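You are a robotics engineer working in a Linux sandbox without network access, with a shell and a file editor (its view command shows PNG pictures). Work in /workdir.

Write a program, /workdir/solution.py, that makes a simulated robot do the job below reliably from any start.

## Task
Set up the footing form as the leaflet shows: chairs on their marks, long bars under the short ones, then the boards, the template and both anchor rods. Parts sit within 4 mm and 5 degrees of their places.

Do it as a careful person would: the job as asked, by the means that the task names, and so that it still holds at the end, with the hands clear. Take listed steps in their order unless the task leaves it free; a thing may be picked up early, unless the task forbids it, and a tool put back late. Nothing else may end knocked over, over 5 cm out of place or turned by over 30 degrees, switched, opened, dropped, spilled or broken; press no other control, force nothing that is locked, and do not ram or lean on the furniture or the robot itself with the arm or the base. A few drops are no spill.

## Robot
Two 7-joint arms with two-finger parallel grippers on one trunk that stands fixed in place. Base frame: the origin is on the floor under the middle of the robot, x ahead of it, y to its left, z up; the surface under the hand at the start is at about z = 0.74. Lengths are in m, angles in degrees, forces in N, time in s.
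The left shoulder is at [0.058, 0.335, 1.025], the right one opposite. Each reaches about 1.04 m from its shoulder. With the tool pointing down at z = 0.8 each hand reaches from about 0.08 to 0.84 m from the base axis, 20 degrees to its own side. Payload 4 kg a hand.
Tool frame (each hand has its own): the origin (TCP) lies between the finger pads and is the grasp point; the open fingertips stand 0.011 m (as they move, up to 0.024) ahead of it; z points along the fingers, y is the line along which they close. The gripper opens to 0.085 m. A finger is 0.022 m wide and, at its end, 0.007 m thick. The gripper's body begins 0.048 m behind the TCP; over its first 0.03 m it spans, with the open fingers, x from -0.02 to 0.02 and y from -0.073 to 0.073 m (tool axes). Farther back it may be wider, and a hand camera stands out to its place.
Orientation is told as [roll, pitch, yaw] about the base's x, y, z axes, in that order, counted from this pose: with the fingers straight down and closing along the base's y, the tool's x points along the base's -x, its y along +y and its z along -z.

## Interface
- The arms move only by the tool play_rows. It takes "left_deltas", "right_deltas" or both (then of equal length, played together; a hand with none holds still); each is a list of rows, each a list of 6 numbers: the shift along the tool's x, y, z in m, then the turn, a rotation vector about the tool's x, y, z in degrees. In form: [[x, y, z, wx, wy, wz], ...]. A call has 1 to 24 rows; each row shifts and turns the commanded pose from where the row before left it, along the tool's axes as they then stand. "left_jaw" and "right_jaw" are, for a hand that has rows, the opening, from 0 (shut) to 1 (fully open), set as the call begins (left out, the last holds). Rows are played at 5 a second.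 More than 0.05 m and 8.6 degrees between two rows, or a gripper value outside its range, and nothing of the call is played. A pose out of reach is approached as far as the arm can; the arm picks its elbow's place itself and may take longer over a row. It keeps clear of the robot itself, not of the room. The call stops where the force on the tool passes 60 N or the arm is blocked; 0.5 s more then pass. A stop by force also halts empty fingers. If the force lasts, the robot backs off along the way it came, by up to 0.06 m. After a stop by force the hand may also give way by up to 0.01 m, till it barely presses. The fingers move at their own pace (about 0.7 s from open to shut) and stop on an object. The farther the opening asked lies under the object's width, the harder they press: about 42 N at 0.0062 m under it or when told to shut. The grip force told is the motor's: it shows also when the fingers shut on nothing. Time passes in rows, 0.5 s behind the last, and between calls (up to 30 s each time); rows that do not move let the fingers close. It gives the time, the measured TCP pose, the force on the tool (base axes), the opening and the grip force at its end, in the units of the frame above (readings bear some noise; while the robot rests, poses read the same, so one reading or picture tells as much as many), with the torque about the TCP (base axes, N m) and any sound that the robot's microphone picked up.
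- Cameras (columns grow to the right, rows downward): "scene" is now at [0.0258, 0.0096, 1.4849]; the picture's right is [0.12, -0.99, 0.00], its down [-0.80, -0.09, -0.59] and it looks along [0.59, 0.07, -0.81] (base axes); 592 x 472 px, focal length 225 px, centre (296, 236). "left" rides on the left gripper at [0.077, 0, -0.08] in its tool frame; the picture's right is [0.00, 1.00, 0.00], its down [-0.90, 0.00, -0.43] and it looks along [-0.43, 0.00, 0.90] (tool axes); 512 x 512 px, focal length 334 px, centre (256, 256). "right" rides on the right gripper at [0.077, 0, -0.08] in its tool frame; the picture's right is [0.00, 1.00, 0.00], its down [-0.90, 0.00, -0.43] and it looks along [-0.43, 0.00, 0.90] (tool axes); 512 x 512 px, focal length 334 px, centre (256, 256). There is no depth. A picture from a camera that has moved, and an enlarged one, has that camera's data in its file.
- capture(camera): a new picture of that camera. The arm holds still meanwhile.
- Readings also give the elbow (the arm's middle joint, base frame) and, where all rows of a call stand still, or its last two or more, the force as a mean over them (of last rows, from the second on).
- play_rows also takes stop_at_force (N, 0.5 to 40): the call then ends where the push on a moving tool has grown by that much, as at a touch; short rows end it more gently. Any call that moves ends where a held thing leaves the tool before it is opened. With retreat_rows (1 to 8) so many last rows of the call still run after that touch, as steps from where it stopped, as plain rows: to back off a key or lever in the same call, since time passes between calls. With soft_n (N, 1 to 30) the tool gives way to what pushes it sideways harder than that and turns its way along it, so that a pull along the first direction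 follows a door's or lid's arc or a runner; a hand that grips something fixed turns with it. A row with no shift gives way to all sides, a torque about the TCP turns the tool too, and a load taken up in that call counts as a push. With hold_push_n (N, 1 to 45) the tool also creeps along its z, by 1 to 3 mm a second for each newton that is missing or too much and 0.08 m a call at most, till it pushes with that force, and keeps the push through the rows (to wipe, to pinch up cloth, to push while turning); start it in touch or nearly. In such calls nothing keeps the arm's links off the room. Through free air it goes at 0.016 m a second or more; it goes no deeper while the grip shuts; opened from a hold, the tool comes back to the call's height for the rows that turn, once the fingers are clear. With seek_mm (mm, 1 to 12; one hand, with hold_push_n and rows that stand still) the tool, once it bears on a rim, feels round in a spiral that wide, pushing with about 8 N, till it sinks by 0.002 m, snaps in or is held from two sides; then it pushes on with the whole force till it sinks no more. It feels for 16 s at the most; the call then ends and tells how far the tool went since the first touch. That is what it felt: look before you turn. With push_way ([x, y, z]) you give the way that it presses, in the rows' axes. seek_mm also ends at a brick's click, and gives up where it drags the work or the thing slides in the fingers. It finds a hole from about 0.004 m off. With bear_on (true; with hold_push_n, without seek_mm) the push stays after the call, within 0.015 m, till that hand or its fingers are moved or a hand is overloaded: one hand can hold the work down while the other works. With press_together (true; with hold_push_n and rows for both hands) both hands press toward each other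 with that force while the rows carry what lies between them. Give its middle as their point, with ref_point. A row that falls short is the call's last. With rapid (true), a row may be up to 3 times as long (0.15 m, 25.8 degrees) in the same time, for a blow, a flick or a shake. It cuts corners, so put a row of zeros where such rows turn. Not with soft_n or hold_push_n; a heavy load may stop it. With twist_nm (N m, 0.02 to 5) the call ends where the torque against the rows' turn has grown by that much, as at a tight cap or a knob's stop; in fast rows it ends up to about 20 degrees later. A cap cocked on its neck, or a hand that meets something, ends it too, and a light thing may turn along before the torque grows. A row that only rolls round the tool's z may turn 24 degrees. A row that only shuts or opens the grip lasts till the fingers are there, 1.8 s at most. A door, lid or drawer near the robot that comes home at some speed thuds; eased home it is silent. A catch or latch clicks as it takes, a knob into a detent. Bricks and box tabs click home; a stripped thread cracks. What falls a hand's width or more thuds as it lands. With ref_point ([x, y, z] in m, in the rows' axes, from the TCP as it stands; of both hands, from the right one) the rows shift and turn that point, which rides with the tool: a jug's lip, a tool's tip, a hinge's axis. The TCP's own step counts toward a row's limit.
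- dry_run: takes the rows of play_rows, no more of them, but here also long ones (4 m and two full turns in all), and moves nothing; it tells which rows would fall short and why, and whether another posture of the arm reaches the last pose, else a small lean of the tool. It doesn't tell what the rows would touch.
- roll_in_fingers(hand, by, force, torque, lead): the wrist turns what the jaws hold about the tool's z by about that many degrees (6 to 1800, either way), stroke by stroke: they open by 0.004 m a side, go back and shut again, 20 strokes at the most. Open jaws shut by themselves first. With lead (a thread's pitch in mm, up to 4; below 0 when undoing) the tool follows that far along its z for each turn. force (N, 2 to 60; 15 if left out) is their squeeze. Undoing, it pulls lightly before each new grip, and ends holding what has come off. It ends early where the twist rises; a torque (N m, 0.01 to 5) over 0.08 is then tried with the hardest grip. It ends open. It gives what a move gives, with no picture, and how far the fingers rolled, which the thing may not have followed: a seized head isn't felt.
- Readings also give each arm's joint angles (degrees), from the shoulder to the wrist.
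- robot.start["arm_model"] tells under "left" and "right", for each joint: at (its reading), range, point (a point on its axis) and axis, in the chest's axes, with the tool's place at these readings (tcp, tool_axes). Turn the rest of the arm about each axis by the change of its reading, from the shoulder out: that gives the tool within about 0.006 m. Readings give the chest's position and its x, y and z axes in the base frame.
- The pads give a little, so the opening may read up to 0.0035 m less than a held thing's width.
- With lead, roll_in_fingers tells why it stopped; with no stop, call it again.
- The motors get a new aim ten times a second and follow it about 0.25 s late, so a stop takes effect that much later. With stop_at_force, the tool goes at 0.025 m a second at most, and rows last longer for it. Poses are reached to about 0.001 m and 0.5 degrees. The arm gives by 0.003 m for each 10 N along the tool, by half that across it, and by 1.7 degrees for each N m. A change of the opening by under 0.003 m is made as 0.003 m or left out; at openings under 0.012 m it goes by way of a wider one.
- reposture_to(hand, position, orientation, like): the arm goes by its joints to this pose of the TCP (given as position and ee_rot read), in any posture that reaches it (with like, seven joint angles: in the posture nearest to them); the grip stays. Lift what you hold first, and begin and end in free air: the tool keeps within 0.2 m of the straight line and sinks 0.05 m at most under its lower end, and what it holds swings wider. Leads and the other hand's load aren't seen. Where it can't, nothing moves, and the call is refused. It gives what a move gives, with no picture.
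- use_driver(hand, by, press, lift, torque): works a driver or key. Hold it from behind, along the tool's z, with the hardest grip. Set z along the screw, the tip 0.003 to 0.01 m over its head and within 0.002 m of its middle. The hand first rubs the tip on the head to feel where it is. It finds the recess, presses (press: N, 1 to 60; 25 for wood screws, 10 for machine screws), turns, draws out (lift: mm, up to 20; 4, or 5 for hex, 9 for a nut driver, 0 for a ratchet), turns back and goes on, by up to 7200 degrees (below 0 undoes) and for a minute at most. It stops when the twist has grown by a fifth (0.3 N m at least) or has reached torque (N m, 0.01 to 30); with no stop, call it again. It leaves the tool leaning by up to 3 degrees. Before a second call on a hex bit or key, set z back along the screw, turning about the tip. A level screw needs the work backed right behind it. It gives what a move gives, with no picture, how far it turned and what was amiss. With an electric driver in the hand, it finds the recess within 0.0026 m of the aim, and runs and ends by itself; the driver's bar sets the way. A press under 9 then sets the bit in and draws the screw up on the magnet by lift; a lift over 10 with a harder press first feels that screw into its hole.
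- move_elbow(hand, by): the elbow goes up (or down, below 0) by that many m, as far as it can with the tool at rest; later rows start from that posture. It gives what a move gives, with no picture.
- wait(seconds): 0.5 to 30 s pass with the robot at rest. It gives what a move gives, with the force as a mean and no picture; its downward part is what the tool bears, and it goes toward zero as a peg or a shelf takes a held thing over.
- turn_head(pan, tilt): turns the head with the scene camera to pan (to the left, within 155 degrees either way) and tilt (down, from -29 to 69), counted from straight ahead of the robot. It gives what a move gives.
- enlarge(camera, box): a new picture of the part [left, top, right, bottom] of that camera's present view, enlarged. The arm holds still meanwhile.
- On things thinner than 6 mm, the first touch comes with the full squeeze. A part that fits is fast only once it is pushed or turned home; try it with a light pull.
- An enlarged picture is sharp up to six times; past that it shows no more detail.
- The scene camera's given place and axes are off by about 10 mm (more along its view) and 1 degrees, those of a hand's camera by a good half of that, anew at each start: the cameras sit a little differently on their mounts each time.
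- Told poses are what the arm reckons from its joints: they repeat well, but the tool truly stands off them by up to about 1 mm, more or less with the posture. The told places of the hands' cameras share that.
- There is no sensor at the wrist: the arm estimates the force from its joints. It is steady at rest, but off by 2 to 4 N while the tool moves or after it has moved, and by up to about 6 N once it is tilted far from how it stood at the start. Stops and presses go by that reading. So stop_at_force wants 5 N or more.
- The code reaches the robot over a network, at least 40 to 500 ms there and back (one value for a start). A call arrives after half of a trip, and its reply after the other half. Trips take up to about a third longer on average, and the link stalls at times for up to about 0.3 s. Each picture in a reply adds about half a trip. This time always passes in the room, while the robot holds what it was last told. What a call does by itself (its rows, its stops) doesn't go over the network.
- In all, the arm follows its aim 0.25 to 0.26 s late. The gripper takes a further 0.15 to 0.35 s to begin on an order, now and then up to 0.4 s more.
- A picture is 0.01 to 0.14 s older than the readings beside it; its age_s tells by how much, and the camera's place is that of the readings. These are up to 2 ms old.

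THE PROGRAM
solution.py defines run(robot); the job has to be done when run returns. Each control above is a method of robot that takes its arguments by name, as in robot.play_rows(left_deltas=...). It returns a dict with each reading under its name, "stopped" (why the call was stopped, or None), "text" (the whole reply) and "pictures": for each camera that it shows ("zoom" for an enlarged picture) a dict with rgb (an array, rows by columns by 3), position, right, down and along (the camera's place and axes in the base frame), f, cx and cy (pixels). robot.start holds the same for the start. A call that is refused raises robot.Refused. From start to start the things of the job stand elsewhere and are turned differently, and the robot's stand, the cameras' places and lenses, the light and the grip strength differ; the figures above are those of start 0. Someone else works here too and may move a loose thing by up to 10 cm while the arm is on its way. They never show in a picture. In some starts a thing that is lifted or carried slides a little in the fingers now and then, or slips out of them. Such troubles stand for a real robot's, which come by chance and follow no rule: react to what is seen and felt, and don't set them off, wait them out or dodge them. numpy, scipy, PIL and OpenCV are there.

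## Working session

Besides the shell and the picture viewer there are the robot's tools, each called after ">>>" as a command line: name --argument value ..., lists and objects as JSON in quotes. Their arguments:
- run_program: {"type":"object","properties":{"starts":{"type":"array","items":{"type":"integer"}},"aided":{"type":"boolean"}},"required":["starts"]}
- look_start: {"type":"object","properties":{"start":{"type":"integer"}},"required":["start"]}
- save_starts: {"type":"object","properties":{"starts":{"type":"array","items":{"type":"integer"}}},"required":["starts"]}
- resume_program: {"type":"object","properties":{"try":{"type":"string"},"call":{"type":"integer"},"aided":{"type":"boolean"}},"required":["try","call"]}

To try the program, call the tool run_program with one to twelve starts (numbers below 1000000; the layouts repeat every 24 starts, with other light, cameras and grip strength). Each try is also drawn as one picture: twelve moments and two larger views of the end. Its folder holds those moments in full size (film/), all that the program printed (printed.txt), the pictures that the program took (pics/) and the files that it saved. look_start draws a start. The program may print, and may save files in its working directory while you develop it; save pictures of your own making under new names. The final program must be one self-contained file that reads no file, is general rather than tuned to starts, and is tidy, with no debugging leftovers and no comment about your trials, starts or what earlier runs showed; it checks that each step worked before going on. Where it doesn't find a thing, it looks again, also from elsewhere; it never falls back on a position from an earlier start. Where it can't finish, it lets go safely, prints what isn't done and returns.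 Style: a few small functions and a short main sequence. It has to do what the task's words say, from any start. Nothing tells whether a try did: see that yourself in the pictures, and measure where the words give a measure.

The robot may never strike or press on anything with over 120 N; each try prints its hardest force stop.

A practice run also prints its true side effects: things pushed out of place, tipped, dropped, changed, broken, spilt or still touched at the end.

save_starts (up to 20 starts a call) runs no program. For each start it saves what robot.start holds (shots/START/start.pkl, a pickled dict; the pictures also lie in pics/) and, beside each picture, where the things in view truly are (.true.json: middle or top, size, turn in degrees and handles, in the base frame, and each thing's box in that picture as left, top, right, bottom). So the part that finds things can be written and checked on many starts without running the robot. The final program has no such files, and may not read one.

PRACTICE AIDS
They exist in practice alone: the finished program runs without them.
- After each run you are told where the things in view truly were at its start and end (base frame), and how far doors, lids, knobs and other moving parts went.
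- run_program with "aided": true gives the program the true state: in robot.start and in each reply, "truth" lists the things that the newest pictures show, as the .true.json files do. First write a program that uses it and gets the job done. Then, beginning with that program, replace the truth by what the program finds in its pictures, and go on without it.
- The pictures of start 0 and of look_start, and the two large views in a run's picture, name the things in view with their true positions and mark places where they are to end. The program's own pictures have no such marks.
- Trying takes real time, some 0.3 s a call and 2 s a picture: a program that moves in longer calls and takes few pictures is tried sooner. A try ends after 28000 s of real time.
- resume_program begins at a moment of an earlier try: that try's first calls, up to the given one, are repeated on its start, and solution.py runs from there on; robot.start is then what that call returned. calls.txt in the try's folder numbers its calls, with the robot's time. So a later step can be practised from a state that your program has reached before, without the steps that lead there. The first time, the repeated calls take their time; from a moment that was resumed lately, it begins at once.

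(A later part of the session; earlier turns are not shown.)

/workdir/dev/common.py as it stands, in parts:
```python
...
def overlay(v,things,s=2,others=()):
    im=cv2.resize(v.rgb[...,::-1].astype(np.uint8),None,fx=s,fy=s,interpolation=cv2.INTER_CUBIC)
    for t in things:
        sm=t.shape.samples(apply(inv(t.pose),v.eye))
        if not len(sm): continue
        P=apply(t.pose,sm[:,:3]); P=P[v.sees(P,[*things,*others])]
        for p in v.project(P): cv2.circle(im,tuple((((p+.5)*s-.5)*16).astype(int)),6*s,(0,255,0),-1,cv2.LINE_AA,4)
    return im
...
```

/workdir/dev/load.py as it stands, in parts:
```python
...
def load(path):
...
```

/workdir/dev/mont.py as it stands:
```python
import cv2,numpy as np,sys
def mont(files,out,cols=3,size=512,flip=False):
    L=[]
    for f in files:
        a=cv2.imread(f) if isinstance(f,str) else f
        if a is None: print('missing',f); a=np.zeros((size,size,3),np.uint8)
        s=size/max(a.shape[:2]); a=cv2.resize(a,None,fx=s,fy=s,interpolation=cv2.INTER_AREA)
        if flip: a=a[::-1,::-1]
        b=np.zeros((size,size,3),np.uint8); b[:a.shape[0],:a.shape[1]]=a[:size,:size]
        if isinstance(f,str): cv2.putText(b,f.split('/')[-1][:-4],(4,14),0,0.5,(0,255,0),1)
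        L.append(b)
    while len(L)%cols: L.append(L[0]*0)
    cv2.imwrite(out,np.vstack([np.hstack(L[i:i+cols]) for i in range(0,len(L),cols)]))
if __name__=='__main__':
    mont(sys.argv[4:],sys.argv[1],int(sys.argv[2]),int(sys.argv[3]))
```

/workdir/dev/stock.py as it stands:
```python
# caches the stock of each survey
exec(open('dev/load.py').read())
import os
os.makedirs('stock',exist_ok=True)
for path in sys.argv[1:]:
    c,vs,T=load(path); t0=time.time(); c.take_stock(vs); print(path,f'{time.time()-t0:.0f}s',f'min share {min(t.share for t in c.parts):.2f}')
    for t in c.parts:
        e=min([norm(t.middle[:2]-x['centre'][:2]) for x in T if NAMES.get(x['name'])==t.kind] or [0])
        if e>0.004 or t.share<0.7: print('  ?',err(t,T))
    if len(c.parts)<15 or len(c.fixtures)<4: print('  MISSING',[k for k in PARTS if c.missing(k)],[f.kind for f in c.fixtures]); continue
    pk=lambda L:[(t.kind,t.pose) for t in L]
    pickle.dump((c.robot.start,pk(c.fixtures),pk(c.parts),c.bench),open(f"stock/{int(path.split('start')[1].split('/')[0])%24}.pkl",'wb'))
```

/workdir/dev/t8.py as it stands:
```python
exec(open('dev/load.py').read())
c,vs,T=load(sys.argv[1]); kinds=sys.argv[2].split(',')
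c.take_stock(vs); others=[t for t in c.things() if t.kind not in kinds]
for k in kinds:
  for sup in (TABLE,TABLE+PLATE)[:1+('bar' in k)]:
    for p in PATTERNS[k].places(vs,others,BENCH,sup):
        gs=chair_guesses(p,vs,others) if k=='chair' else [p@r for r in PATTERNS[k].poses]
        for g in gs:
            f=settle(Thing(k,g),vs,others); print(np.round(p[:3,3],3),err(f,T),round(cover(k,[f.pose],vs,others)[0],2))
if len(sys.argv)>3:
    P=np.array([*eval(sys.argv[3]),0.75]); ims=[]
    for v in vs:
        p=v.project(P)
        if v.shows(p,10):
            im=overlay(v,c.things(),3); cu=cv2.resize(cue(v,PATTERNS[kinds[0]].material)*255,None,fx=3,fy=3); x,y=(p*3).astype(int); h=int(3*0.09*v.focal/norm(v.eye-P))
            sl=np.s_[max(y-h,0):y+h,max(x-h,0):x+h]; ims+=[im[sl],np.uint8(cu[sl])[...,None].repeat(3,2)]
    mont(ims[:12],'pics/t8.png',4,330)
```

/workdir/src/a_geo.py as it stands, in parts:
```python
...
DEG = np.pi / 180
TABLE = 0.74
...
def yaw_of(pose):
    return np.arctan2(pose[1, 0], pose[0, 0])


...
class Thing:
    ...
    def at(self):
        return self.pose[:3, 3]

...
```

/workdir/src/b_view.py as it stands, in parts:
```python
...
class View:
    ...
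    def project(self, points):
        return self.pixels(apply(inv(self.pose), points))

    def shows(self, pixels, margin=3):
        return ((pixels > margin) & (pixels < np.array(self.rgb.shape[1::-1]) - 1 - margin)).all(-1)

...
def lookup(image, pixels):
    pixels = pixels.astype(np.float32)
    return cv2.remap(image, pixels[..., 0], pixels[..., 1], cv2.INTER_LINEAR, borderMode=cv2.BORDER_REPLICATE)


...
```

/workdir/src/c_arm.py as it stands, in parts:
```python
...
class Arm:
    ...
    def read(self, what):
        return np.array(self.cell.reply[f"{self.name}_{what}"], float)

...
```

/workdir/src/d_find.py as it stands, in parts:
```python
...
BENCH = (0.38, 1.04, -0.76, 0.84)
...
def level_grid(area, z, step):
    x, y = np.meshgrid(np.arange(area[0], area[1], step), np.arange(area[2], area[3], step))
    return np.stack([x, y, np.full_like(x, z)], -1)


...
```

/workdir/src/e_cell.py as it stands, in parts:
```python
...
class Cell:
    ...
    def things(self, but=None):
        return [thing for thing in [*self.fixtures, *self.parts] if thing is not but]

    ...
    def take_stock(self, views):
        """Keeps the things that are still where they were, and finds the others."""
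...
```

>>> run_program --starts '[61,63,64,65,66,67,68,69,70,71]' --aided true

```text
start 61: the program ran to its end; ended at 123 s after 79 calls; force stops 0; side effects: none; picture: runs/014_start61/film.png
truly, at the start (base frame, m): casting board middle [0.627, 0.042, 0.753], turned -89.0 degrees; bar chair middle [0.466, -0.36, 0.77], turned 62.0 degrees; bar chair middle [0.746, -0.352, 0.77], turned 68.0 degrees; bar chair middle [0.466, -0.426, 0.77], turned -180.0 degrees; bar chair middle [0.888, -0.316, 0.77], turned -31.0 degrees; long rebar middle [0.585, -0.182, 0.759], turned 0.0 degrees; long rebar middle [0.585, -0.266, 0.759], turned 0.0 degrees; short rebar middle [0.662, -0.467, 0.746], turned -149.0 degrees; short rebar middle [0.585, -0.308, 0.759], turned 0.0 degrees; short form board middle [0.649, 0.275, 0.792], turned -8.0 degrees; short form board middle [0.64, 0.33, 0.792], turned 0.0 degrees; long form board middle [0.675, 0.37, 0.784], turned -2.0 degrees; long form board middle [0.728, 0.432, 0.784], turned -1.0 degrees; anchor template middle [0.664, 0.574, 0.749], turned 25.0 degrees; anchor rod middle [0.532, -0.368, 0.755], turned -41.0 degrees; anchor rod middle [0.83, 0.014, 0.753], turned 175.0 degrees
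truly, at the end (base frame, m): casting board middle [0.627, 0.042, 0.753], turned -89.0 degrees; bar chair middle [0.466, -0.36, 0.77], turned 62.0 degrees; bar chair middle [0.746, -0.352, 0.77], turned 68.0 degrees; bar chair middle [0.466, -0.426, 0.77], turned -180.0 degrees; bar chair middle [0.888, -0.316, 0.77], turned -31.0 degrees; long rebar middle [0.585, -0.182, 0.759], turned 0.0 degrees; long rebar middle [0.585, -0.266, 0.759], turned 0.0 degrees; short rebar middle [0.662, -0.467, 0.746], turned -149.0 degrees; short rebar middle [0.585, -0.308, 0.759], turned 0.0 degrees; short form board middle [0.649, 0.275, 0.792], turned -8.0 degrees; short form board middle [0.64, 0.33, 0.792], turned 0.0 degrees; long form board middle [0.675, 0.37, 0.784], turned -2.0 degrees; long form board middle [0.728, 0.432, 0.784], turned -1.0 degrees; anchor template middle [0.664, 0.574, 0.749], turned 25.0 degrees; anchor rod middle [0.532, -0.368, 0.755], turned -41.0 degrees; anchor rod middle [0.83, 0.014, 0.753], turned 175.0 degrees
[[-12, 25, 36, 79, -15, 80, 19], [-50, 25, -24, 78, 10, 79, -2]]
filled 0 setbacks 0 real 107s cpu 10s

start 63: the program ran to its end; ended at 124 s after 79 calls; force stops 0; side effects: none; picture: runs/014_start63/film.png
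truly, at the start (base frame, m): casting board middle [0.667, 0.104, 0.753], turned -86.0 degrees; bar chair middle [0.637, -0.337, 0.77], turned -27.0 degrees; bar chair middle [0.549, -0.36, 0.77], turned 87.0 degrees; bar chair middle [0.635, -0.453, 0.77], turned -146.0 degrees; bar chair middle [0.748, -0.349, 0.77], turned 79.0 degrees; long rebar middle [0.456, -0.215, 0.746], turned -88.0 degrees; long rebar middle [0.694, -0.402, 0.746], turned 93.0 degrees; short rebar middle [0.569, -0.184, 0.759], turned -3.0 degrees; short rebar middle [0.565, -0.268, 0.759], turned -3.0 degrees; short form board middle [0.646, 0.34, 0.792], turned -2.0 degrees; short form board middle [0.64, 0.38, 0.792], turned 0.0 degrees; long form board middle [0.745, 0.431, 0.784], turned 2.0 degrees; long form board middle [0.704, 0.485, 0.784], turned 4.0 degrees; anchor template middle [0.691, 0.662, 0.749], turned 37.0 degrees; anchor rod middle [0.812, -0.254, 0.753], turned 91.0 degrees; anchor rod middle [0.822, -0.2, 0.753], turned 57.0 degrees
truly, at the end (base frame, m): casting board middle [0.667, 0.104, 0.753], turned -86.0 degrees; bar chair middle [0.637, -0.337, 0.77], turned -27.0 degrees; bar chair middle [0.549, -0.36, 0.77], turned 87.0 degrees; bar chair middle [0.635, -0.453, 0.77], turned -146.0 degrees; bar chair middle [0.748, -0.349, 0.77], turned 79.0 degrees; long rebar middle [0.456, -0.215, 0.746], turned -88.0 degrees; long rebar middle [0.694, -0.402, 0.746], turned 93.0 degrees; short rebar middle [0.569, -0.184, 0.759], turned -3.0 degrees; short rebar middle [0.565, -0.268, 0.759], turned -3.0 degrees; short form board middle [0.646, 0.34, 0.792], turned -2.0 degrees; short form board middle [0.64, 0.38, 0.792], turned 0.0 degrees; long form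 board middle [0.745, 0.431, 0.784], turned 2.0 degrees; long form board middle [0.704, 0.485, 0.784], turned 4.0 degrees; anchor template middle [0.691, 0.662, 0.749], turned 37.0 degrees; anchor rod middle [0.812, -0.254, 0.753], turned 91.0 degrees; anchor rod middle [0.822, -0.2, 0.753], turned 57.0 degrees
[[-18, 24, 26, 79, -10, 80, 16], [-48, 25, -21, 78, 9, 79, -2]]
filled 0 setbacks 0 real 109s cpu 11s

start 64: the program ran to its end; ended at 142 s after 81 calls; force stops 0; side effects: none; picture: runs/014_start64/film.png
truly, at the start (base frame, m): casting board middle [0.636, 0.053, 0.753], turned -86.0 degrees; bar chair middle [0.764, -0.484, 0.77], turned -164.0 degrees; bar chair middle [0.911, -0.405, 0.77], turned 17.0 degrees; bar chair middle [0.551, -0.432, 0.77], turned -166.0 degrees; bar chair middle [0.631, -0.467, 0.77], turned 148.0 degrees; long rebar middle [0.567, -0.188, 0.759], turned -7.0 degrees; long rebar middle [0.557, -0.272, 0.759], turned -7.0 degrees; short rebar middle [0.675, -0.391, 0.746], turned -10.0 degrees; short rebar middle [0.552, -0.313, 0.759], turned -7.0 degrees; short form board middle [0.632, 0.289, 0.792], turned -3.0 degrees; short form board middle [0.629, 0.334, 0.792], turned -1.0 degrees; long form board middle [0.756, 0.377, 0.784], turned 2.0 degrees; long form board middle [0.64, 0.43, 0.784], turned 0.0 degrees; anchor template middle [0.677, 0.589, 0.749], turned 34.0 degrees; anchor rod middle [0.82, -0.386, 0.753], turned -116.0 degrees; anchor rod middle [0.833, -0.45, 0.753], turned 96.0 degrees
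truly, at the end (base frame, m): casting board middle [0.636, 0.053, 0.753], turned -86.0 degrees; bar chair middle [0.764, -0.484, 0.77], turned -164.0 degrees; bar chair middle [0.911, -0.405, 0.77], turned 17.0 degrees; bar chair middle [0.551, -0.432, 0.77], turned -166.0 degrees; bar chair middle [0.631, -0.467, 0.77], turned 148.0 degrees; long rebar middle [0.567, -0.188, 0.759], turned -7.0 degrees; long rebar middle [0.557, -0.272, 0.759], turned -7.0 degrees; short rebar middle [0.675, -0.391, 0.746], turned -10.0 degrees; short rebar middle [0.552, -0.313, 0.759], turned -7.0 degrees; short form board middle [0.632, 0.289, 0.792], turned -3.0 degrees; short form board middle [0.629, 0.334, 0.792], turned -1.0 degrees; long form board middle [0.756, 0.377, 0.784], turned 2.0 degrees; long form board middle [0.64, 0.43, 0.784], turned 0.0 degrees; anchor template middle [0.677, 0.589, 0.749], turned 34.0 degrees; anchor rod middle [0.82, -0.386, 0.753], turned -116.0 degrees; anchor rod middle [0.833, -0.45, 0.753], turned 96.0 degrees
[[-15, 24, 31, 79, -13, 80, 18], [-52, 25, -27, 78, 12, 79, -4]]
filled 0 setbacks 0 real 117s cpu 11s

start 65: the program ran to its end; ended at 127 s after 80 calls; force stops 0; side effects: none; picture: runs/014_start65/film.png
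truly, at the start (base frame, m): casting board middle [0.658, 0.097, 0.753], turned -91.0 degrees; bar chair middle [0.851, -0.342, 0.77], turned -17.0 degrees; bar chair middle [0.484, -0.366, 0.77], turned -95.0 degrees; bar chair middle [0.65, -0.343, 0.77], turned -13.0 degrees; bar chair middle [0.733, -0.381, 0.77], turned 134.0 degrees; long rebar middle [0.585, -0.132, 0.759], turned 0.0 degrees; long rebar middle [0.585, -0.216, 0.759], turned 0.0 degrees; short rebar middle [0.585, -0.174, 0.759], turned 0.0 degrees; short rebar middle [0.62, -0.442, 0.746], turned 6.0 degrees; short form board middle [0.683, 0.327, 0.792], turned 7.0 degrees; short form board middle [0.64, 0.38, 0.792], turned 0.0 degrees; long form board middle [0.622, 0.433, 0.784], turned 2.0 degrees; long form board middle [0.624, 0.489, 0.784], turned -1.0 degrees; anchor template middle [0.639, 0.588, 0.749], turned -7.0 degrees; anchor rod middle [0.83, -0.238, 0.753], turned -174.0 degrees; anchor rod middle [0.759, -0.279, 0.753], turned 91.0 degrees
truly, at the end (base frame, m): casting board middle [0.658, 0.097, 0.753], turned -91.0 degrees; bar chair middle [0.851, -0.342, 0.77], turned -17.0 degrees; bar chair middle [0.484, -0.366, 0.77], turned -95.0 degrees; bar chair middle [0.65, -0.343, 0.77], turned -13.0 degrees; bar chair middle [0.733, -0.381, 0.77], turned 134.0 degrees; long rebar middle [0.585, -0.132, 0.759], turned 0.0 degrees; long rebar middle [0.585, -0.216, 0.759], turned 0.0 degrees; short rebar middle [0.585, -0.174, 0.759], turned 0.0 degrees; short rebar middle [0.62, -0.442, 0.746], turned 6.0 degrees; short form board middle [0.683, 0.327, 0.792], turned 7.0 degrees; short form board middle [0.64, 0.38, 0.792], turned 0.0 degrees; long form board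 middle [0.622, 0.433, 0.784], turned 2.0 degrees; long form board middle [0.624, 0.489, 0.784], turned -1.0 degrees; anchor template middle [0.639, 0.588, 0.749], turned -7.0 degrees; anchor rod middle [0.83, -0.238, 0.753], turned -174.0 degrees; anchor rod middle [0.759, -0.279, 0.753], turned 91.0 degrees
[[-16, 24, 29, 79, -12, 80, 16], [-50, 26, -24, 77, 10, 80, -3]]
filled 0 setbacks 0 real 119s cpu 11s

start 66: the program ran to its end; ended at 168 s after 82 calls; force stops 0; side effects: none; picture: runs/014_start66/film.png
truly, at the start (base frame, m): casting board middle [0.639, -0.045, 0.753], turned -95.0 degrees; bar chair middle [0.731, -0.509, 0.77], turned -36.0 degrees; bar chair middle [0.54, -0.53, 0.77], turned -166.0 degrees; bar chair middle [0.934, -0.368, 0.77], turned 147.0 degrees; bar chair middle [0.834, -0.351, 0.77], turned -84.0 degrees; long rebar middle [0.591, -0.287, 0.759], turned 1.0 degrees; long rebar middle [0.593, -0.371, 0.759], turned 1.0 degrees; short rebar middle [0.592, -0.329, 0.759], turned 1.0 degrees; short rebar middle [0.471, -0.518, 0.746], turned 91.0 degrees; short form board middle [0.627, 0.187, 0.792], turned -2.0 degrees; short form board middle [0.619, 0.24, 0.792], turned 1.0 degrees; long form board middle [0.668, 0.294, 0.784], turned 0.0 degrees; long form board middle [0.64, 0.33, 0.784], turned 0.0 degrees; anchor template middle [0.678, 0.44, 0.749], turned 172.0 degrees; anchor rod middle [0.641, -0.532, 0.753], turned 98.0 degrees; anchor rod middle [0.696, -0.583, 0.753], turned -123.0 degrees
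truly, at the end (base frame, m): casting board middle [0.639, -0.045, 0.753], turned -95.0 degrees; bar chair middle [0.731, -0.509, 0.77], turned -36.0 degrees; bar chair middle [0.54, -0.53, 0.77], turned -166.0 degrees; bar chair middle [0.934, -0.368, 0.77], turned 147.0 degrees; bar chair middle [0.834, -0.351, 0.77], turned -84.0 degrees; long rebar middle [0.591, -0.287, 0.759], turned 1.0 degrees; long rebar middle [0.593, -0.371, 0.759], turned 1.0 degrees; short rebar middle [0.592, -0.329, 0.759], turned 1.0 degrees; short rebar middle [0.471, -0.518, 0.746], turned 91.0 degrees; short form board middle [0.627, 0.187, 0.792], turned -2.0 degrees; short form board middle [0.619, 0.24, 0.792], turned 1.0 degrees; long form board middle [0.668, 0.294, 0.784], turned 0.0 degrees; long form board middle [0.64, 0.33, 0.784], turned 0.0 degrees; anchor template middle [0.678, 0.44, 0.749], turned 172.0 degrees; anchor rod middle [0.641, -0.532, 0.753], turned 98.0 degrees; anchor rod middle [0.696, -0.583, 0.753], turned -123.0 degrees
[[-14, 25, 32, 79, -13, 80, 18], [-46, 24, -17, 78, 7, 79, 1]]
filled 0 setbacks 0 real 131s cpu 11s

start 67: the program ran to its end; ended at 128 s after 76 calls; force stops 0; side effects: none; picture: runs/014_start67/film.png
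truly, at the start (base frame, m): casting board middle [0.646, 0.096, 0.753], turned -91.0 degrees; bar chair middle [0.501, -0.446, 0.77], turned -141.0 degrees; bar chair middle [0.698, -0.452, 0.77], turned -172.0 degrees; bar chair middle [0.765, -0.321, 0.77], turned -117.0 degrees; bar chair middle [0.919, -0.298, 0.77], turned 152.0 degrees; long rebar middle [0.571, -0.158, 0.759], turned 5.0 degrees; long rebar middle [0.578, -0.242, 0.759], turned 5.0 degrees; short rebar middle [0.575, -0.2, 0.759], turned 5.0 degrees; short rebar middle [0.582, -0.284, 0.759], turned 5.0 degrees; short form board middle [0.645, 0.332, 0.792], turned 1.0 degrees; short form board middle [0.659, 0.373, 0.792], turned 0.0 degrees; long form board middle [0.659, 0.429, 0.784], turned -4.0 degrees; long form board middle [0.64, 0.48, 0.784], turned 0.0 degrees; anchor template middle [0.756, 0.591, 0.749], turned 156.0 degrees; anchor rod middle [0.857, -0.151, 0.753], turned -76.0 degrees; anchor rod middle [0.629, -0.436, 0.753], turned -127.0 degrees
truly, at the end (base frame, m): casting board middle [0.646, 0.096, 0.753], turned -91.0 degrees; bar chair middle [0.501, -0.446, 0.77], turned -141.0 degrees; bar chair middle [0.698, -0.452, 0.77], turned -172.0 degrees; bar chair middle [0.765, -0.321, 0.77], turned -117.0 degrees; bar chair middle [0.919, -0.298, 0.77], turned 152.0 degrees; long rebar middle [0.571, -0.158, 0.759], turned 5.0 degrees; long rebar middle [0.578, -0.242, 0.759], turned 5.0 degrees; short rebar middle [0.575, -0.2, 0.759], turned 5.0 degrees; short rebar middle [0.582, -0.284, 0.759], turned 5.0 degrees; short form board middle [0.645, 0.332, 0.792], turned 1.0 degrees; short form board middle [0.659, 0.373, 0.792], turned 0.0 degrees; long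 form board middle [0.659, 0.429, 0.784], turned -4.0 degrees; long form board middle [0.64, 0.48, 0.784], turned 0.0 degrees; anchor template middle [0.756, 0.591, 0.749], turned 156.0 degrees; anchor rod middle [0.857, -0.151, 0.753], turned -76.0 degrees; anchor rod middle [0.629, -0.436, 0.753], turned -127.0 degrees
[[-17, 24, 28, 79, -11, 80, 16], [-52, 26, -28, 78, 12, 80, -4]]
filled 0 setbacks 0 real 112s cpu 11s

start 68: the program ran to its end; ended at 136 s after 79 calls; force stops 0; side effects: none; picture: runs/014_start68/film.png
truly, at the start (base frame, m): casting board middle [0.654, -0.011, 0.753], turned 5.0 degrees; bar chair middle [0.603, -0.508, 0.77], turned -141.0 degrees; bar chair middle [0.793, -0.553, 0.77], turned -104.0 degrees; bar chair middle [0.584, -0.44, 0.77], turned -11.0 degrees; bar chair middle [0.513, -0.47, 0.77], turned -164.0 degrees; long rebar middle [0.575, -0.241, 0.759], turned 7.0 degrees; long rebar middle [0.586, -0.325, 0.759], turned 7.0 degrees; short rebar middle [0.862, -0.427, 0.746], turned 120.0 degrees; short rebar middle [0.591, -0.366, 0.759], turned 7.0 degrees; short form board middle [0.665, 0.201, 0.792], turned -1.0 degrees; short form board middle [0.614, 0.286, 0.792], turned 3.0 degrees; long form board middle [0.661, 0.342, 0.784], turned 1.0 degrees; long form board middle [0.629, 0.38, 0.784], turned 0.0 degrees; anchor template middle [0.636, 0.503, 0.749], turned 154.0 degrees; anchor rod middle [0.911, -0.227, 0.753], turned 40.0 degrees; anchor rod middle [0.667, -0.496, 0.753], turned -147.0 degrees
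truly, at the end (base frame, m): casting board middle [0.654, -0.011, 0.753], turned 5.0 degrees; bar chair middle [0.603, -0.508, 0.77], turned -141.0 degrees; bar chair middle [0.793, -0.553, 0.77], turned -104.0 degrees; bar chair middle [0.584, -0.44, 0.77], turned -11.0 degrees; bar chair middle [0.513, -0.47, 0.77], turned -164.0 degrees; long rebar middle [0.575, -0.241, 0.759], turned 7.0 degrees; long rebar middle [0.586, -0.325, 0.759], turned 7.0 degrees; short rebar middle [0.862, -0.427, 0.746], turned 120.0 degrees; short rebar middle [0.591, -0.366, 0.759], turned 7.0 degrees; short form board middle [0.665, 0.201, 0.792], turned -1.0 degrees; short form board middle [0.614, 0.286, 0.792], turned 3.0 degrees; long form board middle [0.661, 0.342, 0.784], turned 1.0 degrees; long form board middle [0.629, 0.38, 0.784], turned 0.0 degrees; anchor template middle [0.636, 0.503, 0.749], turned 154.0 degrees; anchor rod middle [0.911, -0.227, 0.753], turned 40.0 degrees; anchor rod middle [0.667, -0.496, 0.753], turned -147.0 degrees
[[-14, 24, 32, 79, -13, 80, 18], [-45, 24, -16, 78, 6, 79, 0]]
filled 0 setbacks 0 real 120s cpu 11s

start 69: the program ran to its end; ended at 161 s after 81 calls; force stops 0; side effects: none; picture: runs/014_start69/film.png
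truly, at the start (base frame, m): casting board middle [0.628, 0.049, 0.753], turned -92.0 degrees; bar chair middle [0.53, -0.437, 0.77], turned 88.0 degrees; bar chair middle [0.557, -0.378, 0.77], turned -84.0 degrees; bar chair middle [0.729, -0.372, 0.77], turned -108.0 degrees; bar chair middle [0.915, -0.278, 0.77], turned 30.0 degrees; long rebar middle [0.57, -0.187, 0.759], turned 0.0 degrees; long rebar middle [0.768, -0.427, 0.746], turned -3.0 degrees; short rebar middle [0.57, -0.229, 0.759], turned 0.0 degrees; short rebar middle [0.57, -0.313, 0.759], turned 0.0 degrees; short form board middle [0.631, 0.291, 0.792], turned 2.0 degrees; short form board middle [0.63, 0.342, 0.792], turned 3.0 degrees; long form board middle [0.651, 0.388, 0.784], turned 1.0 degrees; long form board middle [0.64, 0.43, 0.784], turned 0.0 degrees; anchor template middle [0.683, 0.52, 0.749], turned 176.0 degrees; anchor rod middle [0.586, -0.454, 0.753], turned 27.0 degrees; anchor rod middle [0.813, -0.223, 0.753], turned 175.0 degrees
truly, at the end (base frame, m): casting board middle [0.628, 0.049, 0.753], turned -92.0 degrees; bar chair middle [0.53, -0.437, 0.77], turned 88.0 degrees; bar chair middle [0.557, -0.378, 0.77], turned -84.0 degrees; bar chair middle [0.729, -0.372, 0.77], turned -108.0 degrees; bar chair middle [0.915, -0.278, 0.77], turned 30.0 degrees; long rebar middle [0.57, -0.187, 0.759], turned 0.0 degrees; long rebar middle [0.768, -0.427, 0.746], turned -3.0 degrees; short rebar middle [0.57, -0.229, 0.759], turned 0.0 degrees; short rebar middle [0.57, -0.313, 0.759], turned 0.0 degrees; short form board middle [0.631, 0.291, 0.792], turned 2.0 degrees; short form board middle [0.63, 0.342, 0.792], turned 3.0 degrees; long form board middle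 [0.651, 0.388, 0.784], turned 1.0 degrees; long form board middle [0.64, 0.43, 0.784], turned 0.0 degrees; anchor template middle [0.683, 0.52, 0.749], turned 176.0 degrees; anchor rod middle [0.586, -0.454, 0.753], turned 27.0 degrees; anchor rod middle [0.813, -0.223, 0.753], turned 175.0 degrees
[[-14, 25, 32, 79, -13, 80, 17], [-50, 25, -24, 77, 10, 80, -2]]
filled 0 setbacks 0 real 134s cpu 10s

start 70: the program ran to its end; ended at 149 s after 79 calls; force stops 0; side effects: none; picture: runs/014_start70/film.png
truly, at the start (base frame, m): casting board middle [0.648, 0.046, 0.753], turned 0.0 degrees; bar chair middle [0.593, -0.458, 0.77], turned -70.0 degrees; bar chair middle [0.801, -0.215, 0.77], turned 73.0 degrees; bar chair middle [0.513, -0.431, 0.77], turned -50.0 degrees; bar chair middle [0.844, -0.435, 0.77], turned -53.0 degrees; long rebar middle [0.58, -0.173, 0.759], turned -3.0 degrees; long rebar middle [0.576, -0.257, 0.759], turned -3.0 degrees; short rebar middle [0.438, -0.168, 0.746], turned 89.0 degrees; short rebar middle [0.574, -0.299, 0.759], turned -3.0 degrees; short form board middle [0.605, 0.272, 0.792], turned -3.0 degrees; short form board middle [0.652, 0.327, 0.792], turned 1.0 degrees; long form board middle [0.651, 0.376, 0.784], turned -2.0 degrees; long form board middle [0.643, 0.434, 0.784], turned -5.0 degrees; anchor template middle [0.625, 0.595, 0.749], turned -171.0 degrees; anchor rod middle [0.704, -0.432, 0.753], turned -2.0 degrees; anchor rod middle [0.778, -0.286, 0.753], turned 5.0 degrees
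truly, at the end (base frame, m): casting board middle [0.648, 0.046, 0.753], turned 0.0 degrees; bar chair middle [0.593, -0.458, 0.77], turned -70.0 degrees; bar chair middle [0.801, -0.215, 0.77], turned 73.0 degrees; bar chair middle [0.513, -0.431, 0.77], turned -50.0 degrees; bar chair middle [0.844, -0.435, 0.77], turned -53.0 degrees; long rebar middle [0.58, -0.173, 0.759], turned -3.0 degrees; long rebar middle [0.576, -0.257, 0.759], turned -3.0 degrees; short rebar middle [0.438, -0.168, 0.746], turned 89.0 degrees; short rebar middle [0.574, -0.299, 0.759], turned -3.0 degrees; short form board middle [0.605, 0.272, 0.792], turned -3.0 degrees; short form board middle [0.652, 0.327, 0.792], turned 1.0 degrees; long form board middle [0.651, 0.376, 0.784], turned -2.0 degrees; long form board middle [0.643, 0.434, 0.784], turned -5.0 degrees; anchor template middle [0.625, 0.595, 0.749], turned -171.0 degrees; anchor rod middle [0.704, -0.432, 0.753], turned -2.0 degrees
[[-16, 25, 31, 78, -12, 81, 18], [-51, 25, -25, 77, 11, 80, -3]]
filled 0 setbacks 0 real 128s cpu 11s

start 71: the program ran to its end; ended at 126 s after 79 calls; force stops 0; side effects: none; picture: runs/014_start71/film.png
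truly, at the start (base frame, m): casting board middle [0.626, 0.061, 0.753], turned -88.0 degrees; bar chair middle [0.909, -0.322, 0.77], turned 27.0 degrees; bar chair middle [0.581, -0.419, 0.77], turned 19.0 degrees; bar chair middle [0.755, -0.352, 0.77], turned -165.0 degrees; bar chair middle [0.777, -0.45, 0.77], turned 4.0 degrees; long rebar middle [0.594, -0.188, 0.759], turned 3.0 degrees; long rebar middle [0.598, -0.272, 0.759], turned 3.0 degrees; short rebar middle [0.596, -0.23, 0.759], turned 3.0 degrees; short rebar middle [0.6, -0.314, 0.759], turned 3.0 degrees; short form board middle [0.587, 0.283, 0.792], turned -1.0 degrees; short form board middle [0.695, 0.336, 0.792], turned -1.0 degrees; long form board middle [0.623, 0.392, 0.784], turned -1.0 degrees; long form board middle [0.64, 0.43, 0.784], turned 0.0 degrees; anchor template middle [0.698, 0.517, 0.749], turned -174.0 degrees; anchor rod middle [0.816, -0.246, 0.753], turned 177.0 degrees; anchor rod middle [0.821, -0.153, 0.753], turned 69.0 degrees
truly, at the end (base frame, m): casting board middle [0.626, 0.061, 0.753], turned -88.0 degrees; bar chair middle [0.909, -0.322, 0.77], turned 27.0 degrees; bar chair middle [0.581, -0.419, 0.77], turned 19.0 degrees; bar chair middle [0.755, -0.352, 0.77], turned -165.0 degrees; bar chair middle [0.777, -0.45, 0.77], turned 4.0 degrees; long rebar middle [0.594, -0.188, 0.759], turned 3.0 degrees; long rebar middle [0.598, -0.272, 0.759], turned 3.0 degrees; short rebar middle [0.596, -0.23, 0.759], turned 3.0 degrees; short rebar middle [0.6, -0.314, 0.759], turned 3.0 degrees; short form board middle [0.587, 0.283, 0.792], turned -1.0 degrees; short form board middle [0.695, 0.336, 0.792], turned -1.0 degrees; long form board middle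 [0.623, 0.392, 0.784], turned -1.0 degrees; long form board middle [0.64, 0.43, 0.784], turned 0.0 degrees; anchor template middle [0.698, 0.517, 0.749], turned -174.0 degrees; anchor rod middle [0.816, -0.246, 0.753], turned 177.0 degrees; anchor rod middle [0.821, -0.153, 0.753], turned 69.0 degrees
[[-14, 25, 32, 79, -13, 81, 18], [-52, 26, -27, 78, 11, 79, -3]]
filled 0 setbacks 0 real 105s cpu 11s
```

```bash
cd /workdir && export OMP_NUM_THREADS=1 && (python3 dev/stock.py runs/014_start6{1,3,4,5,6} > /tmp/a.txt 2>&1 & python3 dev/stock.py runs/014_start6{7,8,9} runs/014_start7{0,1} > /tmp/b.txt 2>&1; wait; cat /tmp/a.txt /tmp/b.txt)
```

```text
runs/014_start61 17s min share 0.81
  MISSING ['rod'] ['casting board', 'leaflet', 'rod block', 'bar rest']
runs/014_start63 15s min share 0.74
runs/014_start64 15s min share 0.86
runs/014_start65 15s min share 0.84
runs/014_start66 16s min share 0.76
runs/014_start67 16s min share 0.81
runs/014_start68 16s min share 0.84
  MISSING ['short board'] ['casting board', 'leaflet', 'rod block', 'bar rest']
runs/014_start69 16s min share 0.79
runs/014_start70 18s min share 0.80
  MISSING ['chair', 'rod'] ['casting board', 'leaflet', 'rod block', 'bar rest']
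runs/014_start71 17s min share 0.82
  MISSING ['rod'] ['casting board', 'leaflet', 'rod block', 'bar rest']
```

```bash
cd /workdir && cat > dev/t12.py <<'EOF'
exec(open('dev/load.py').read())
c,vs,T=load(sys.argv[1]); c.take_stock(vs)
print([ (f.kind,f.at.round(3),round(yaw_of(f.pose)/DEG)) for f in c.fixtures])
ims=[]
for i in eval(sys.argv[2]):
    v=vs[i]; im=overlay(v,c.things(),2)
    for f in c.fixtures:
        if f.kind=='leaflet':
            for p in v.project(f.corners): cv2.circle(im,tuple((p*2).astype(int)),4,(0,0,255),-1)
    ims.append(im)
mont(ims,'pics/t12.png',2,750)
EOF
OMP_NUM_THREADS=1 python3 dev/t12.py runs/013_start55 "[1,11]"
```

```text
[('casting board', array([0.64 , 0.1  , 0.752]), 90), ('leaflet', array([0.89 , 0.044, 0.74 ]), 11), ('rod block', array([ 0.76 , -0.194,  0.74 ]), 90), ('bar rest', array([ 0.578, -0.202,  0.74 ]), 94)]
```

View /workdir/pics/t12.png

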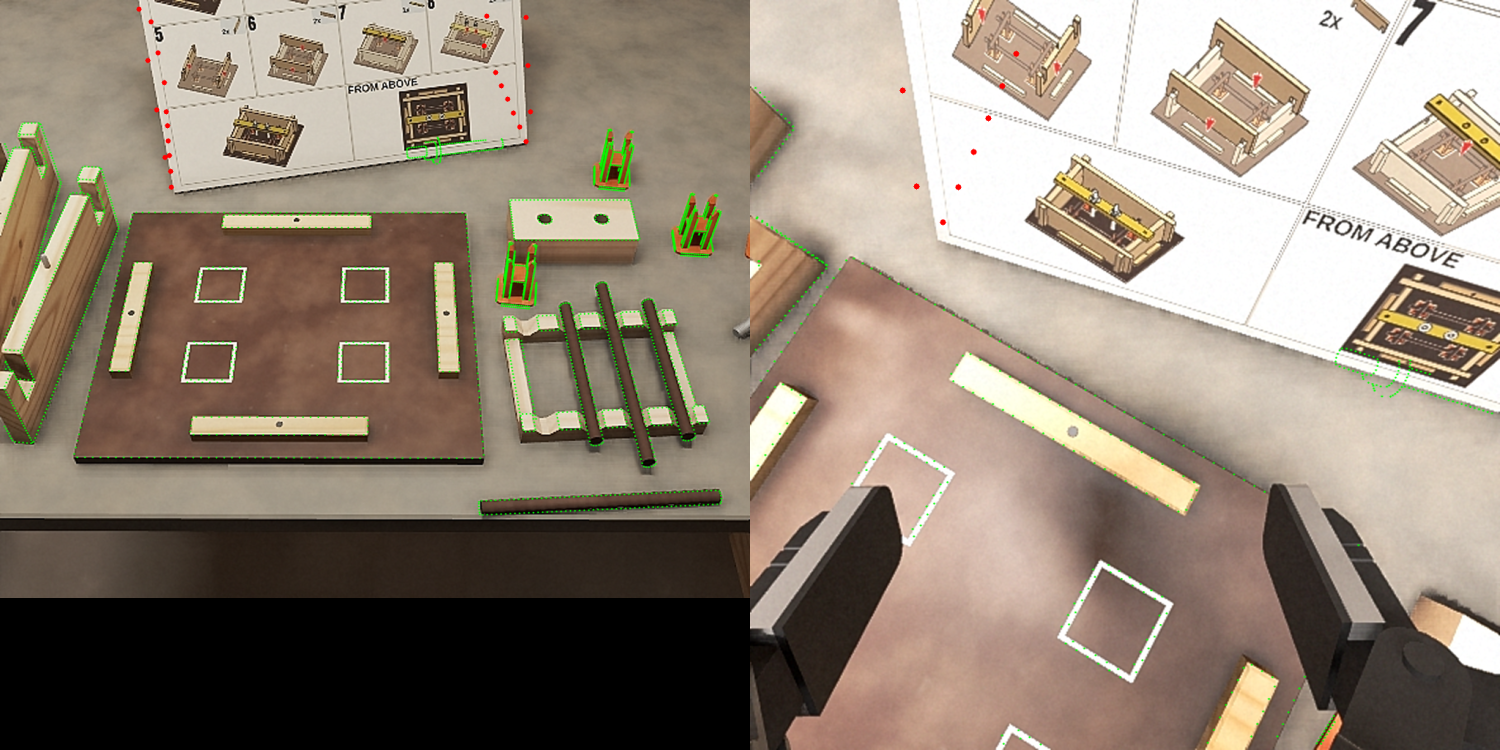

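```bash
cd /workdir && export OMP_NUM_THREADS=1 && python3 dev/t8.py runs/014_start61 rod 0.83,0.014 && cp pics/t8.png pics/a1.png && echo && python3 dev/t8.py runs/014_start70 rod,chair 0.79,-0.25 && cp pics/t8.png pics/a2.png
```

```text
[ 0.552 -0.152  0.74 ] rod [ 19.8 216.   -6.7] dy-48.9 s0.58/336 0.8
[ 0.552 -0.152  0.74 ] rod [ 24.1 216.2  -5.8] dy-49.4 s0.62/308 0.84
[0.438 0.792 0.74 ] rod [-3.894e+02  7.792e+02  1.000e-01] dy-25.5 s0.54/82 0.7
[0.438 0.792 0.74 ] rod [-3.863e+02  7.826e+02  1.000e-01] dy-23.8 s0.53/77 0.68
[0.99  0.806 0.74 ] rod [1.597e+02 7.957e+02 1.000e-01] dy-57.6 s0.36/63 0.82
[0.99  0.806 0.74 ] rod [1.650e+02 8.005e+02 1.000e-01] dy-55.4 s0.49/58 0.87
[0.664 0.31  0.74 ] rod [-1.634e+02  2.941e+02  1.000e-01] dy-88.7 s0.29/191 0.67
[0.664 0.31  0.74 ] rod [-166.7  295.    -2.4] dy89.4 s0.34/200 0.76
[0.982 0.832 0.74 ] rod [1.581e+02 8.218e+02 1.000e-01] dy-80.9 s0.40/68 0.5
[0.982 0.832 0.74 ] rod [1.537e+02 8.242e+02 1.000e-01] dy-77.8 s0.53/63 0.6
[0.792 0.386 0.74 ] rod [-3.180e+01  3.759e+02  1.000e-01] dy-83.2 s0.50/119 0.57
[0.792 0.386 0.74 ] rod [-4.250e+01  3.763e+02  1.000e-01] dy89.7 s0.51/149 0.59
[0.786 0.834 0.74 ] rod [-4.830e+01  8.266e+02  1.000e-01] dy86.5 s0.51/80 0.76
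[0.786 0.834 0.74 ] rod [-4.310e+01  8.226e+02  1.000e-01] dy89.6 s0.32/79 0.6
[0.828 0.014 0.74 ] rod [-0.7 -0.5  0.1] dy0.4 s0.89/414 0.57
[0.828 0.014 0.74 ] rod [ 0.4 -0.8 -3.5] dy-1.6 s0.46/418 0.46

[0.552 0.308 0.74 ] rod [-2.210e+02  5.909e+02  1.000e-01] dy83.3 s0.46/93 0.63
[0.552 0.308 0.74 ] rod [-2.303e+02  5.914e+02  1.000e-01] dy86.5 s0.59/117 0.76
[ 0.774 -0.282  0.74 ] rod [-1.6  2.4 -1.4] dy-3.9 s0.53/238 0.58
[ 0.774 -0.282  0.74 ] rod [-2.6 -0.1 -0.5] dy-8.0 s0.64/255 0.72
[0.924 0.834 0.74 ] rod [1.4140e+02 1.1239e+03 1.0000e-01] dy74.6 s0.59/76 0.66
[0.924 0.834 0.74 ] rod [1.4480e+02 1.1238e+03 1.0000e-01] dy-89.1 s0.54/65 0.71
[0.444 0.794 0.74 ] rod [-3.2720e+02  1.0891e+03  1.0000e-01] dy-36.6 s0.45/79 0.56
[0.444 0.794 0.74 ] rod [-3.2990e+02  1.0811e+03  1.0000e-01] dy-33.2 s0.47/77 0.58
[0.516 0.402 0.74 ] rod [-265.2  685.8    2.1] dy1.2 s0.51/134 0.82
[0.516 0.402 0.74 ] rod [-261.2  686.1    4.6] dy3.2 s0.48/129 0.74
[0.992 0.802 0.74 ] rod [2.2220e+02 1.0948e+03 1.0000e-01] dy-67.5 s0.38/62 0.76
[0.992 0.802 0.74 ] rod [2.2740e+02 1.0977e+03 1.0000e-01] dy-65.8 s0.54/56 0.89
[0.802 0.834 0.74 ] rod [2.6800e+01 1.1263e+03 1.0000e-01] dy76.0 s0.57/79 0.61
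[0.802 0.834 0.74 ] rod [2.4700e+01 1.1267e+03 1.0000e-01] dy-88.7 s0.51/69 0.64
[ 0.702 -0.432  0.74 ] rod [-0.6 -1.9 -1.1] dy2.9 s0.51/463 0.56
[ 0.702 -0.432  0.74 ] rod [-0.3 -2.3  0.1] dy-1.8 s0.90/430 0.71
[ 0.796 -0.216  0.74 ] chair [ 0.6 -1.5 -0. ] dy-0.7 s0.99/347 0.9
[ 0.796 -0.216  0.74 ] chair [ 13.4  -5.  -15.5] dy3.9 s0.62/470 0.83
[1.022 0.78  0.74 ] chair [213.3 987.6  -0. ] dy-30.8 s0.31/64 0.97
[1.022 0.78  0.74 ] chair [230.6 997.7 -13.4] dy-42.9 s0.14/42 0.98
[ 0.842 -0.44   0.74 ] chair [-0.7 -2.5 -0. ] dy0.2 s0.94/246 0.9
[ 0.842 -0.44   0.74 ] chair [ 13.6 -10.5 -20.1] dy43.5 s0.35/383 0.78
[ 0.592 -0.456  0.74 ] chair [-0.5 -0.7 -0.1] dy-0.6 s0.92/276 0.83
[ 0.592 -0.456  0.74 ] chair [ 12.5 -14.6 -14.9] dy41.5 s0.31/474 0.69
[1.02 0.76 0.74] chair [213.1 987.7  -0. ] dy-30.9 s0.31/66 0.96
[1.02 0.76 0.74] chair [230.3 997.5 -13.4] dy-42.8 s0.12/42 0.98
[ 1.022 -0.746  0.74 ] chair [ 198.8 -322.2    0. ] dy4.0 s0.00/71 0.9
[ 1.022 -0.746  0.74 ] chair [ 195.1 -319.5  -13.4] dy12.5 s0.00/63 0.9
[0.992 0.75  0.74 ] chair [202.7 989.3  -0. ] dy-34.3 s0.17/67 0.84
[0.992 0.75  0.74 ] chair [202.6 986.8 -13. ] dy43.3 s0.22/56 0.89
[1.02 0.74 0.74] chair [201.3 981.3  -0. ] dy-1.4 s0.33/67 0.89
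[1.02 0.74 0.74] chair [196.8 979.2 -12.7] dy-43.0 s0.34/66 0.9
```

```bash
cd /workdir && export OMP_NUM_THREADS=1 && python3 dev/t8.py runs/014_start71 rod 0.82,-0.2 && cp pics/t8.png pics/a3.png && echo && python3 dev/t8.py runs/014_start68 "short board" 0.66,0.24 && cp pics/t8.png pics/a4.png
```

```text
[ 0.82  -0.152  0.74 ] rod [-1.6 -0.3  0.1] dy3.7 s0.57/351 0.52
[ 0.82  -0.152  0.74 ] rod [-1.2  0.1  0.1] dy1.3 s0.91/322 0.64
[0.982 0.832 0.74 ] rod [1.668e+02 9.893e+02 1.000e-01] dy20.6 s0.52/67 0.67
[0.982 0.832 0.74 ] rod [1.544e+02 9.861e+02 1.000e-01] dy21.8 s0.46/67 0.69
[0.788 0.834 0.74 ] rod [-3.740e+01  9.938e+02  1.000e-01] dy11.8 s0.55/79 0.83
[0.788 0.834 0.74 ] rod [-2.960e+01  9.939e+02  1.000e-01] dy27.9 s0.65/74 0.84
[0.99  0.806 0.74 ] rod [1.731e+02 9.611e+02 1.000e-01] dy57.5 s0.65/61 0.89
[0.99  0.806 0.74 ] rod [1.723e+02 9.594e+02 1.000e-01] dy59.2 s0.63/54 0.92
[0.436 0.792 0.74 ] rod [-3.833e+02  9.450e+02  1.000e-01] dy80.0 s0.52/82 0.74
[0.436 0.792 0.74 ] rod [-3.821e+02  9.442e+02  1.000e-01] dy81.8 s0.54/77 0.72
[0.694 0.258 0.74 ] rod [-126.6  412.9   -1. ] dy17.1 s0.47/408 0.81
[0.694 0.258 0.74 ] rod [-127.4  412.4   -6.4] dy20.6 s0.51/443 0.81
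[0.66  0.834 0.74 ] rod [-1.568e+02  9.910e+02  1.000e-01] dy13.6 s0.53/83 0.61
[0.66  0.834 0.74 ] rod [-1.530e+02  9.907e+02  1.000e-01] dy18.7 s0.44/83 0.51
[ 0.556 -0.252  0.74 ] rod [-262.2   -9.3   -3.2] dy4.6 s0.59/201 0.6
[ 0.556 -0.252  0.74 ] rod [-262.2   -5.1   -2.2] dy7.0 s0.63/201 0.53

[0.688 0.342 0.74 ] short board [73.3 55.7  0.5] dy-2.2 s0.66/766 0.17
[0.658 0.38  0.74 ] short board [43.9 93.8  0.5] dy-2.3 s0.63/550 0.24
[0.616 0.286 0.74 ] short board [ 1.1 -0.   0.4] dy-0.0 s0.93/1209 0.32
[0.634 0.202 0.74 ] short board [-37.3   1.6   0.4] dy-0.4 s0.64/1176 0.44
[0.92 0.22 0.74] short board [260.4  20.1   0.4] dy11.5 s0.46/780 0.65
[ 0.972 -0.084  0.74 ] short board [ 311.7 -280.1    0.4] dy-79.4 s0.03/147 0.05
[ 0.462 -0.076  0.74 ] short board [-203.  -277.9    0.4] dy-85.2 s0.23/683 0.08
```

View /workdir/pics/a2.png

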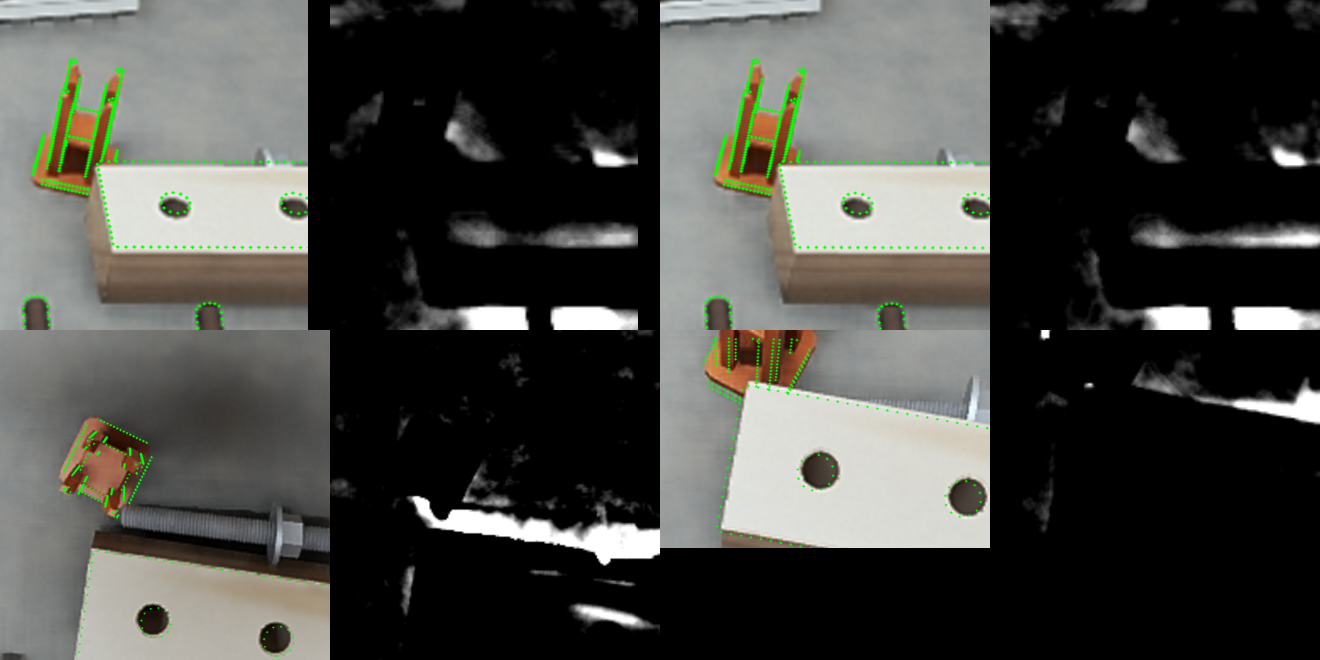

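View /workdir/pics/a3.png

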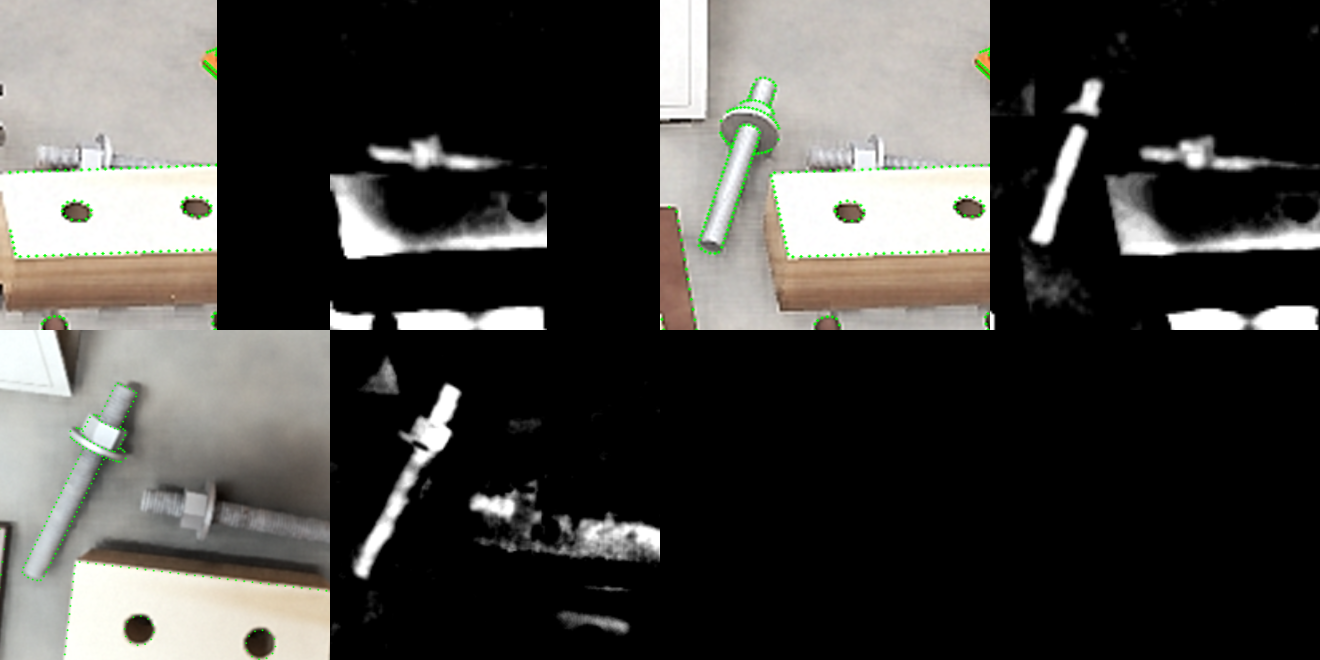

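```bash
cd /workdir && cat > dev/t13.py <<'EOF'
exec(open('dev/load.py').read())
ims=[]
for p in sys.argv[1:]:
    c,vs,T=load(p)
    pts=level_grid((0.3,1.25,-1.0,1.0),TABLE,0.002); im=np.zeros(pts.shape,np.float32); n=np.zeros(pts.shape[:2],np.float32)
    for v in vs[:3]:
        px=v.project(pts); m=v.shows(px); im+=lookup(v.rgb,px)*m[...,None]; n+=m
    im=np.uint8(im/np.maximum(n,1)[...,None])[...,::-1].copy()
    f=lambda x,y:(int((x-.3)/.002),int((y+1)/.002))
    cv2.rectangle(im,f(BENCH[0],BENCH[2]),f(BENCH[1],BENCH[3]),(0,255,0))
    ims.append(np.ascontiguousarray(im.transpose(1,0,2)[::-1,::-1]))
cv2.imwrite('pics/t13.png',cv2.resize(np.vstack([np.hstack(ims[i:i+2]) for i in range(0,len(ims),2)]),None,fx=.75,fy=.75,interpolation=cv2.INTER_AREA))
EOF
OMP_NUM_THREADS=1 python3 dev/t13.py runs/014_start{61,63,66,68,70,71}
```

```text
(no output)
```

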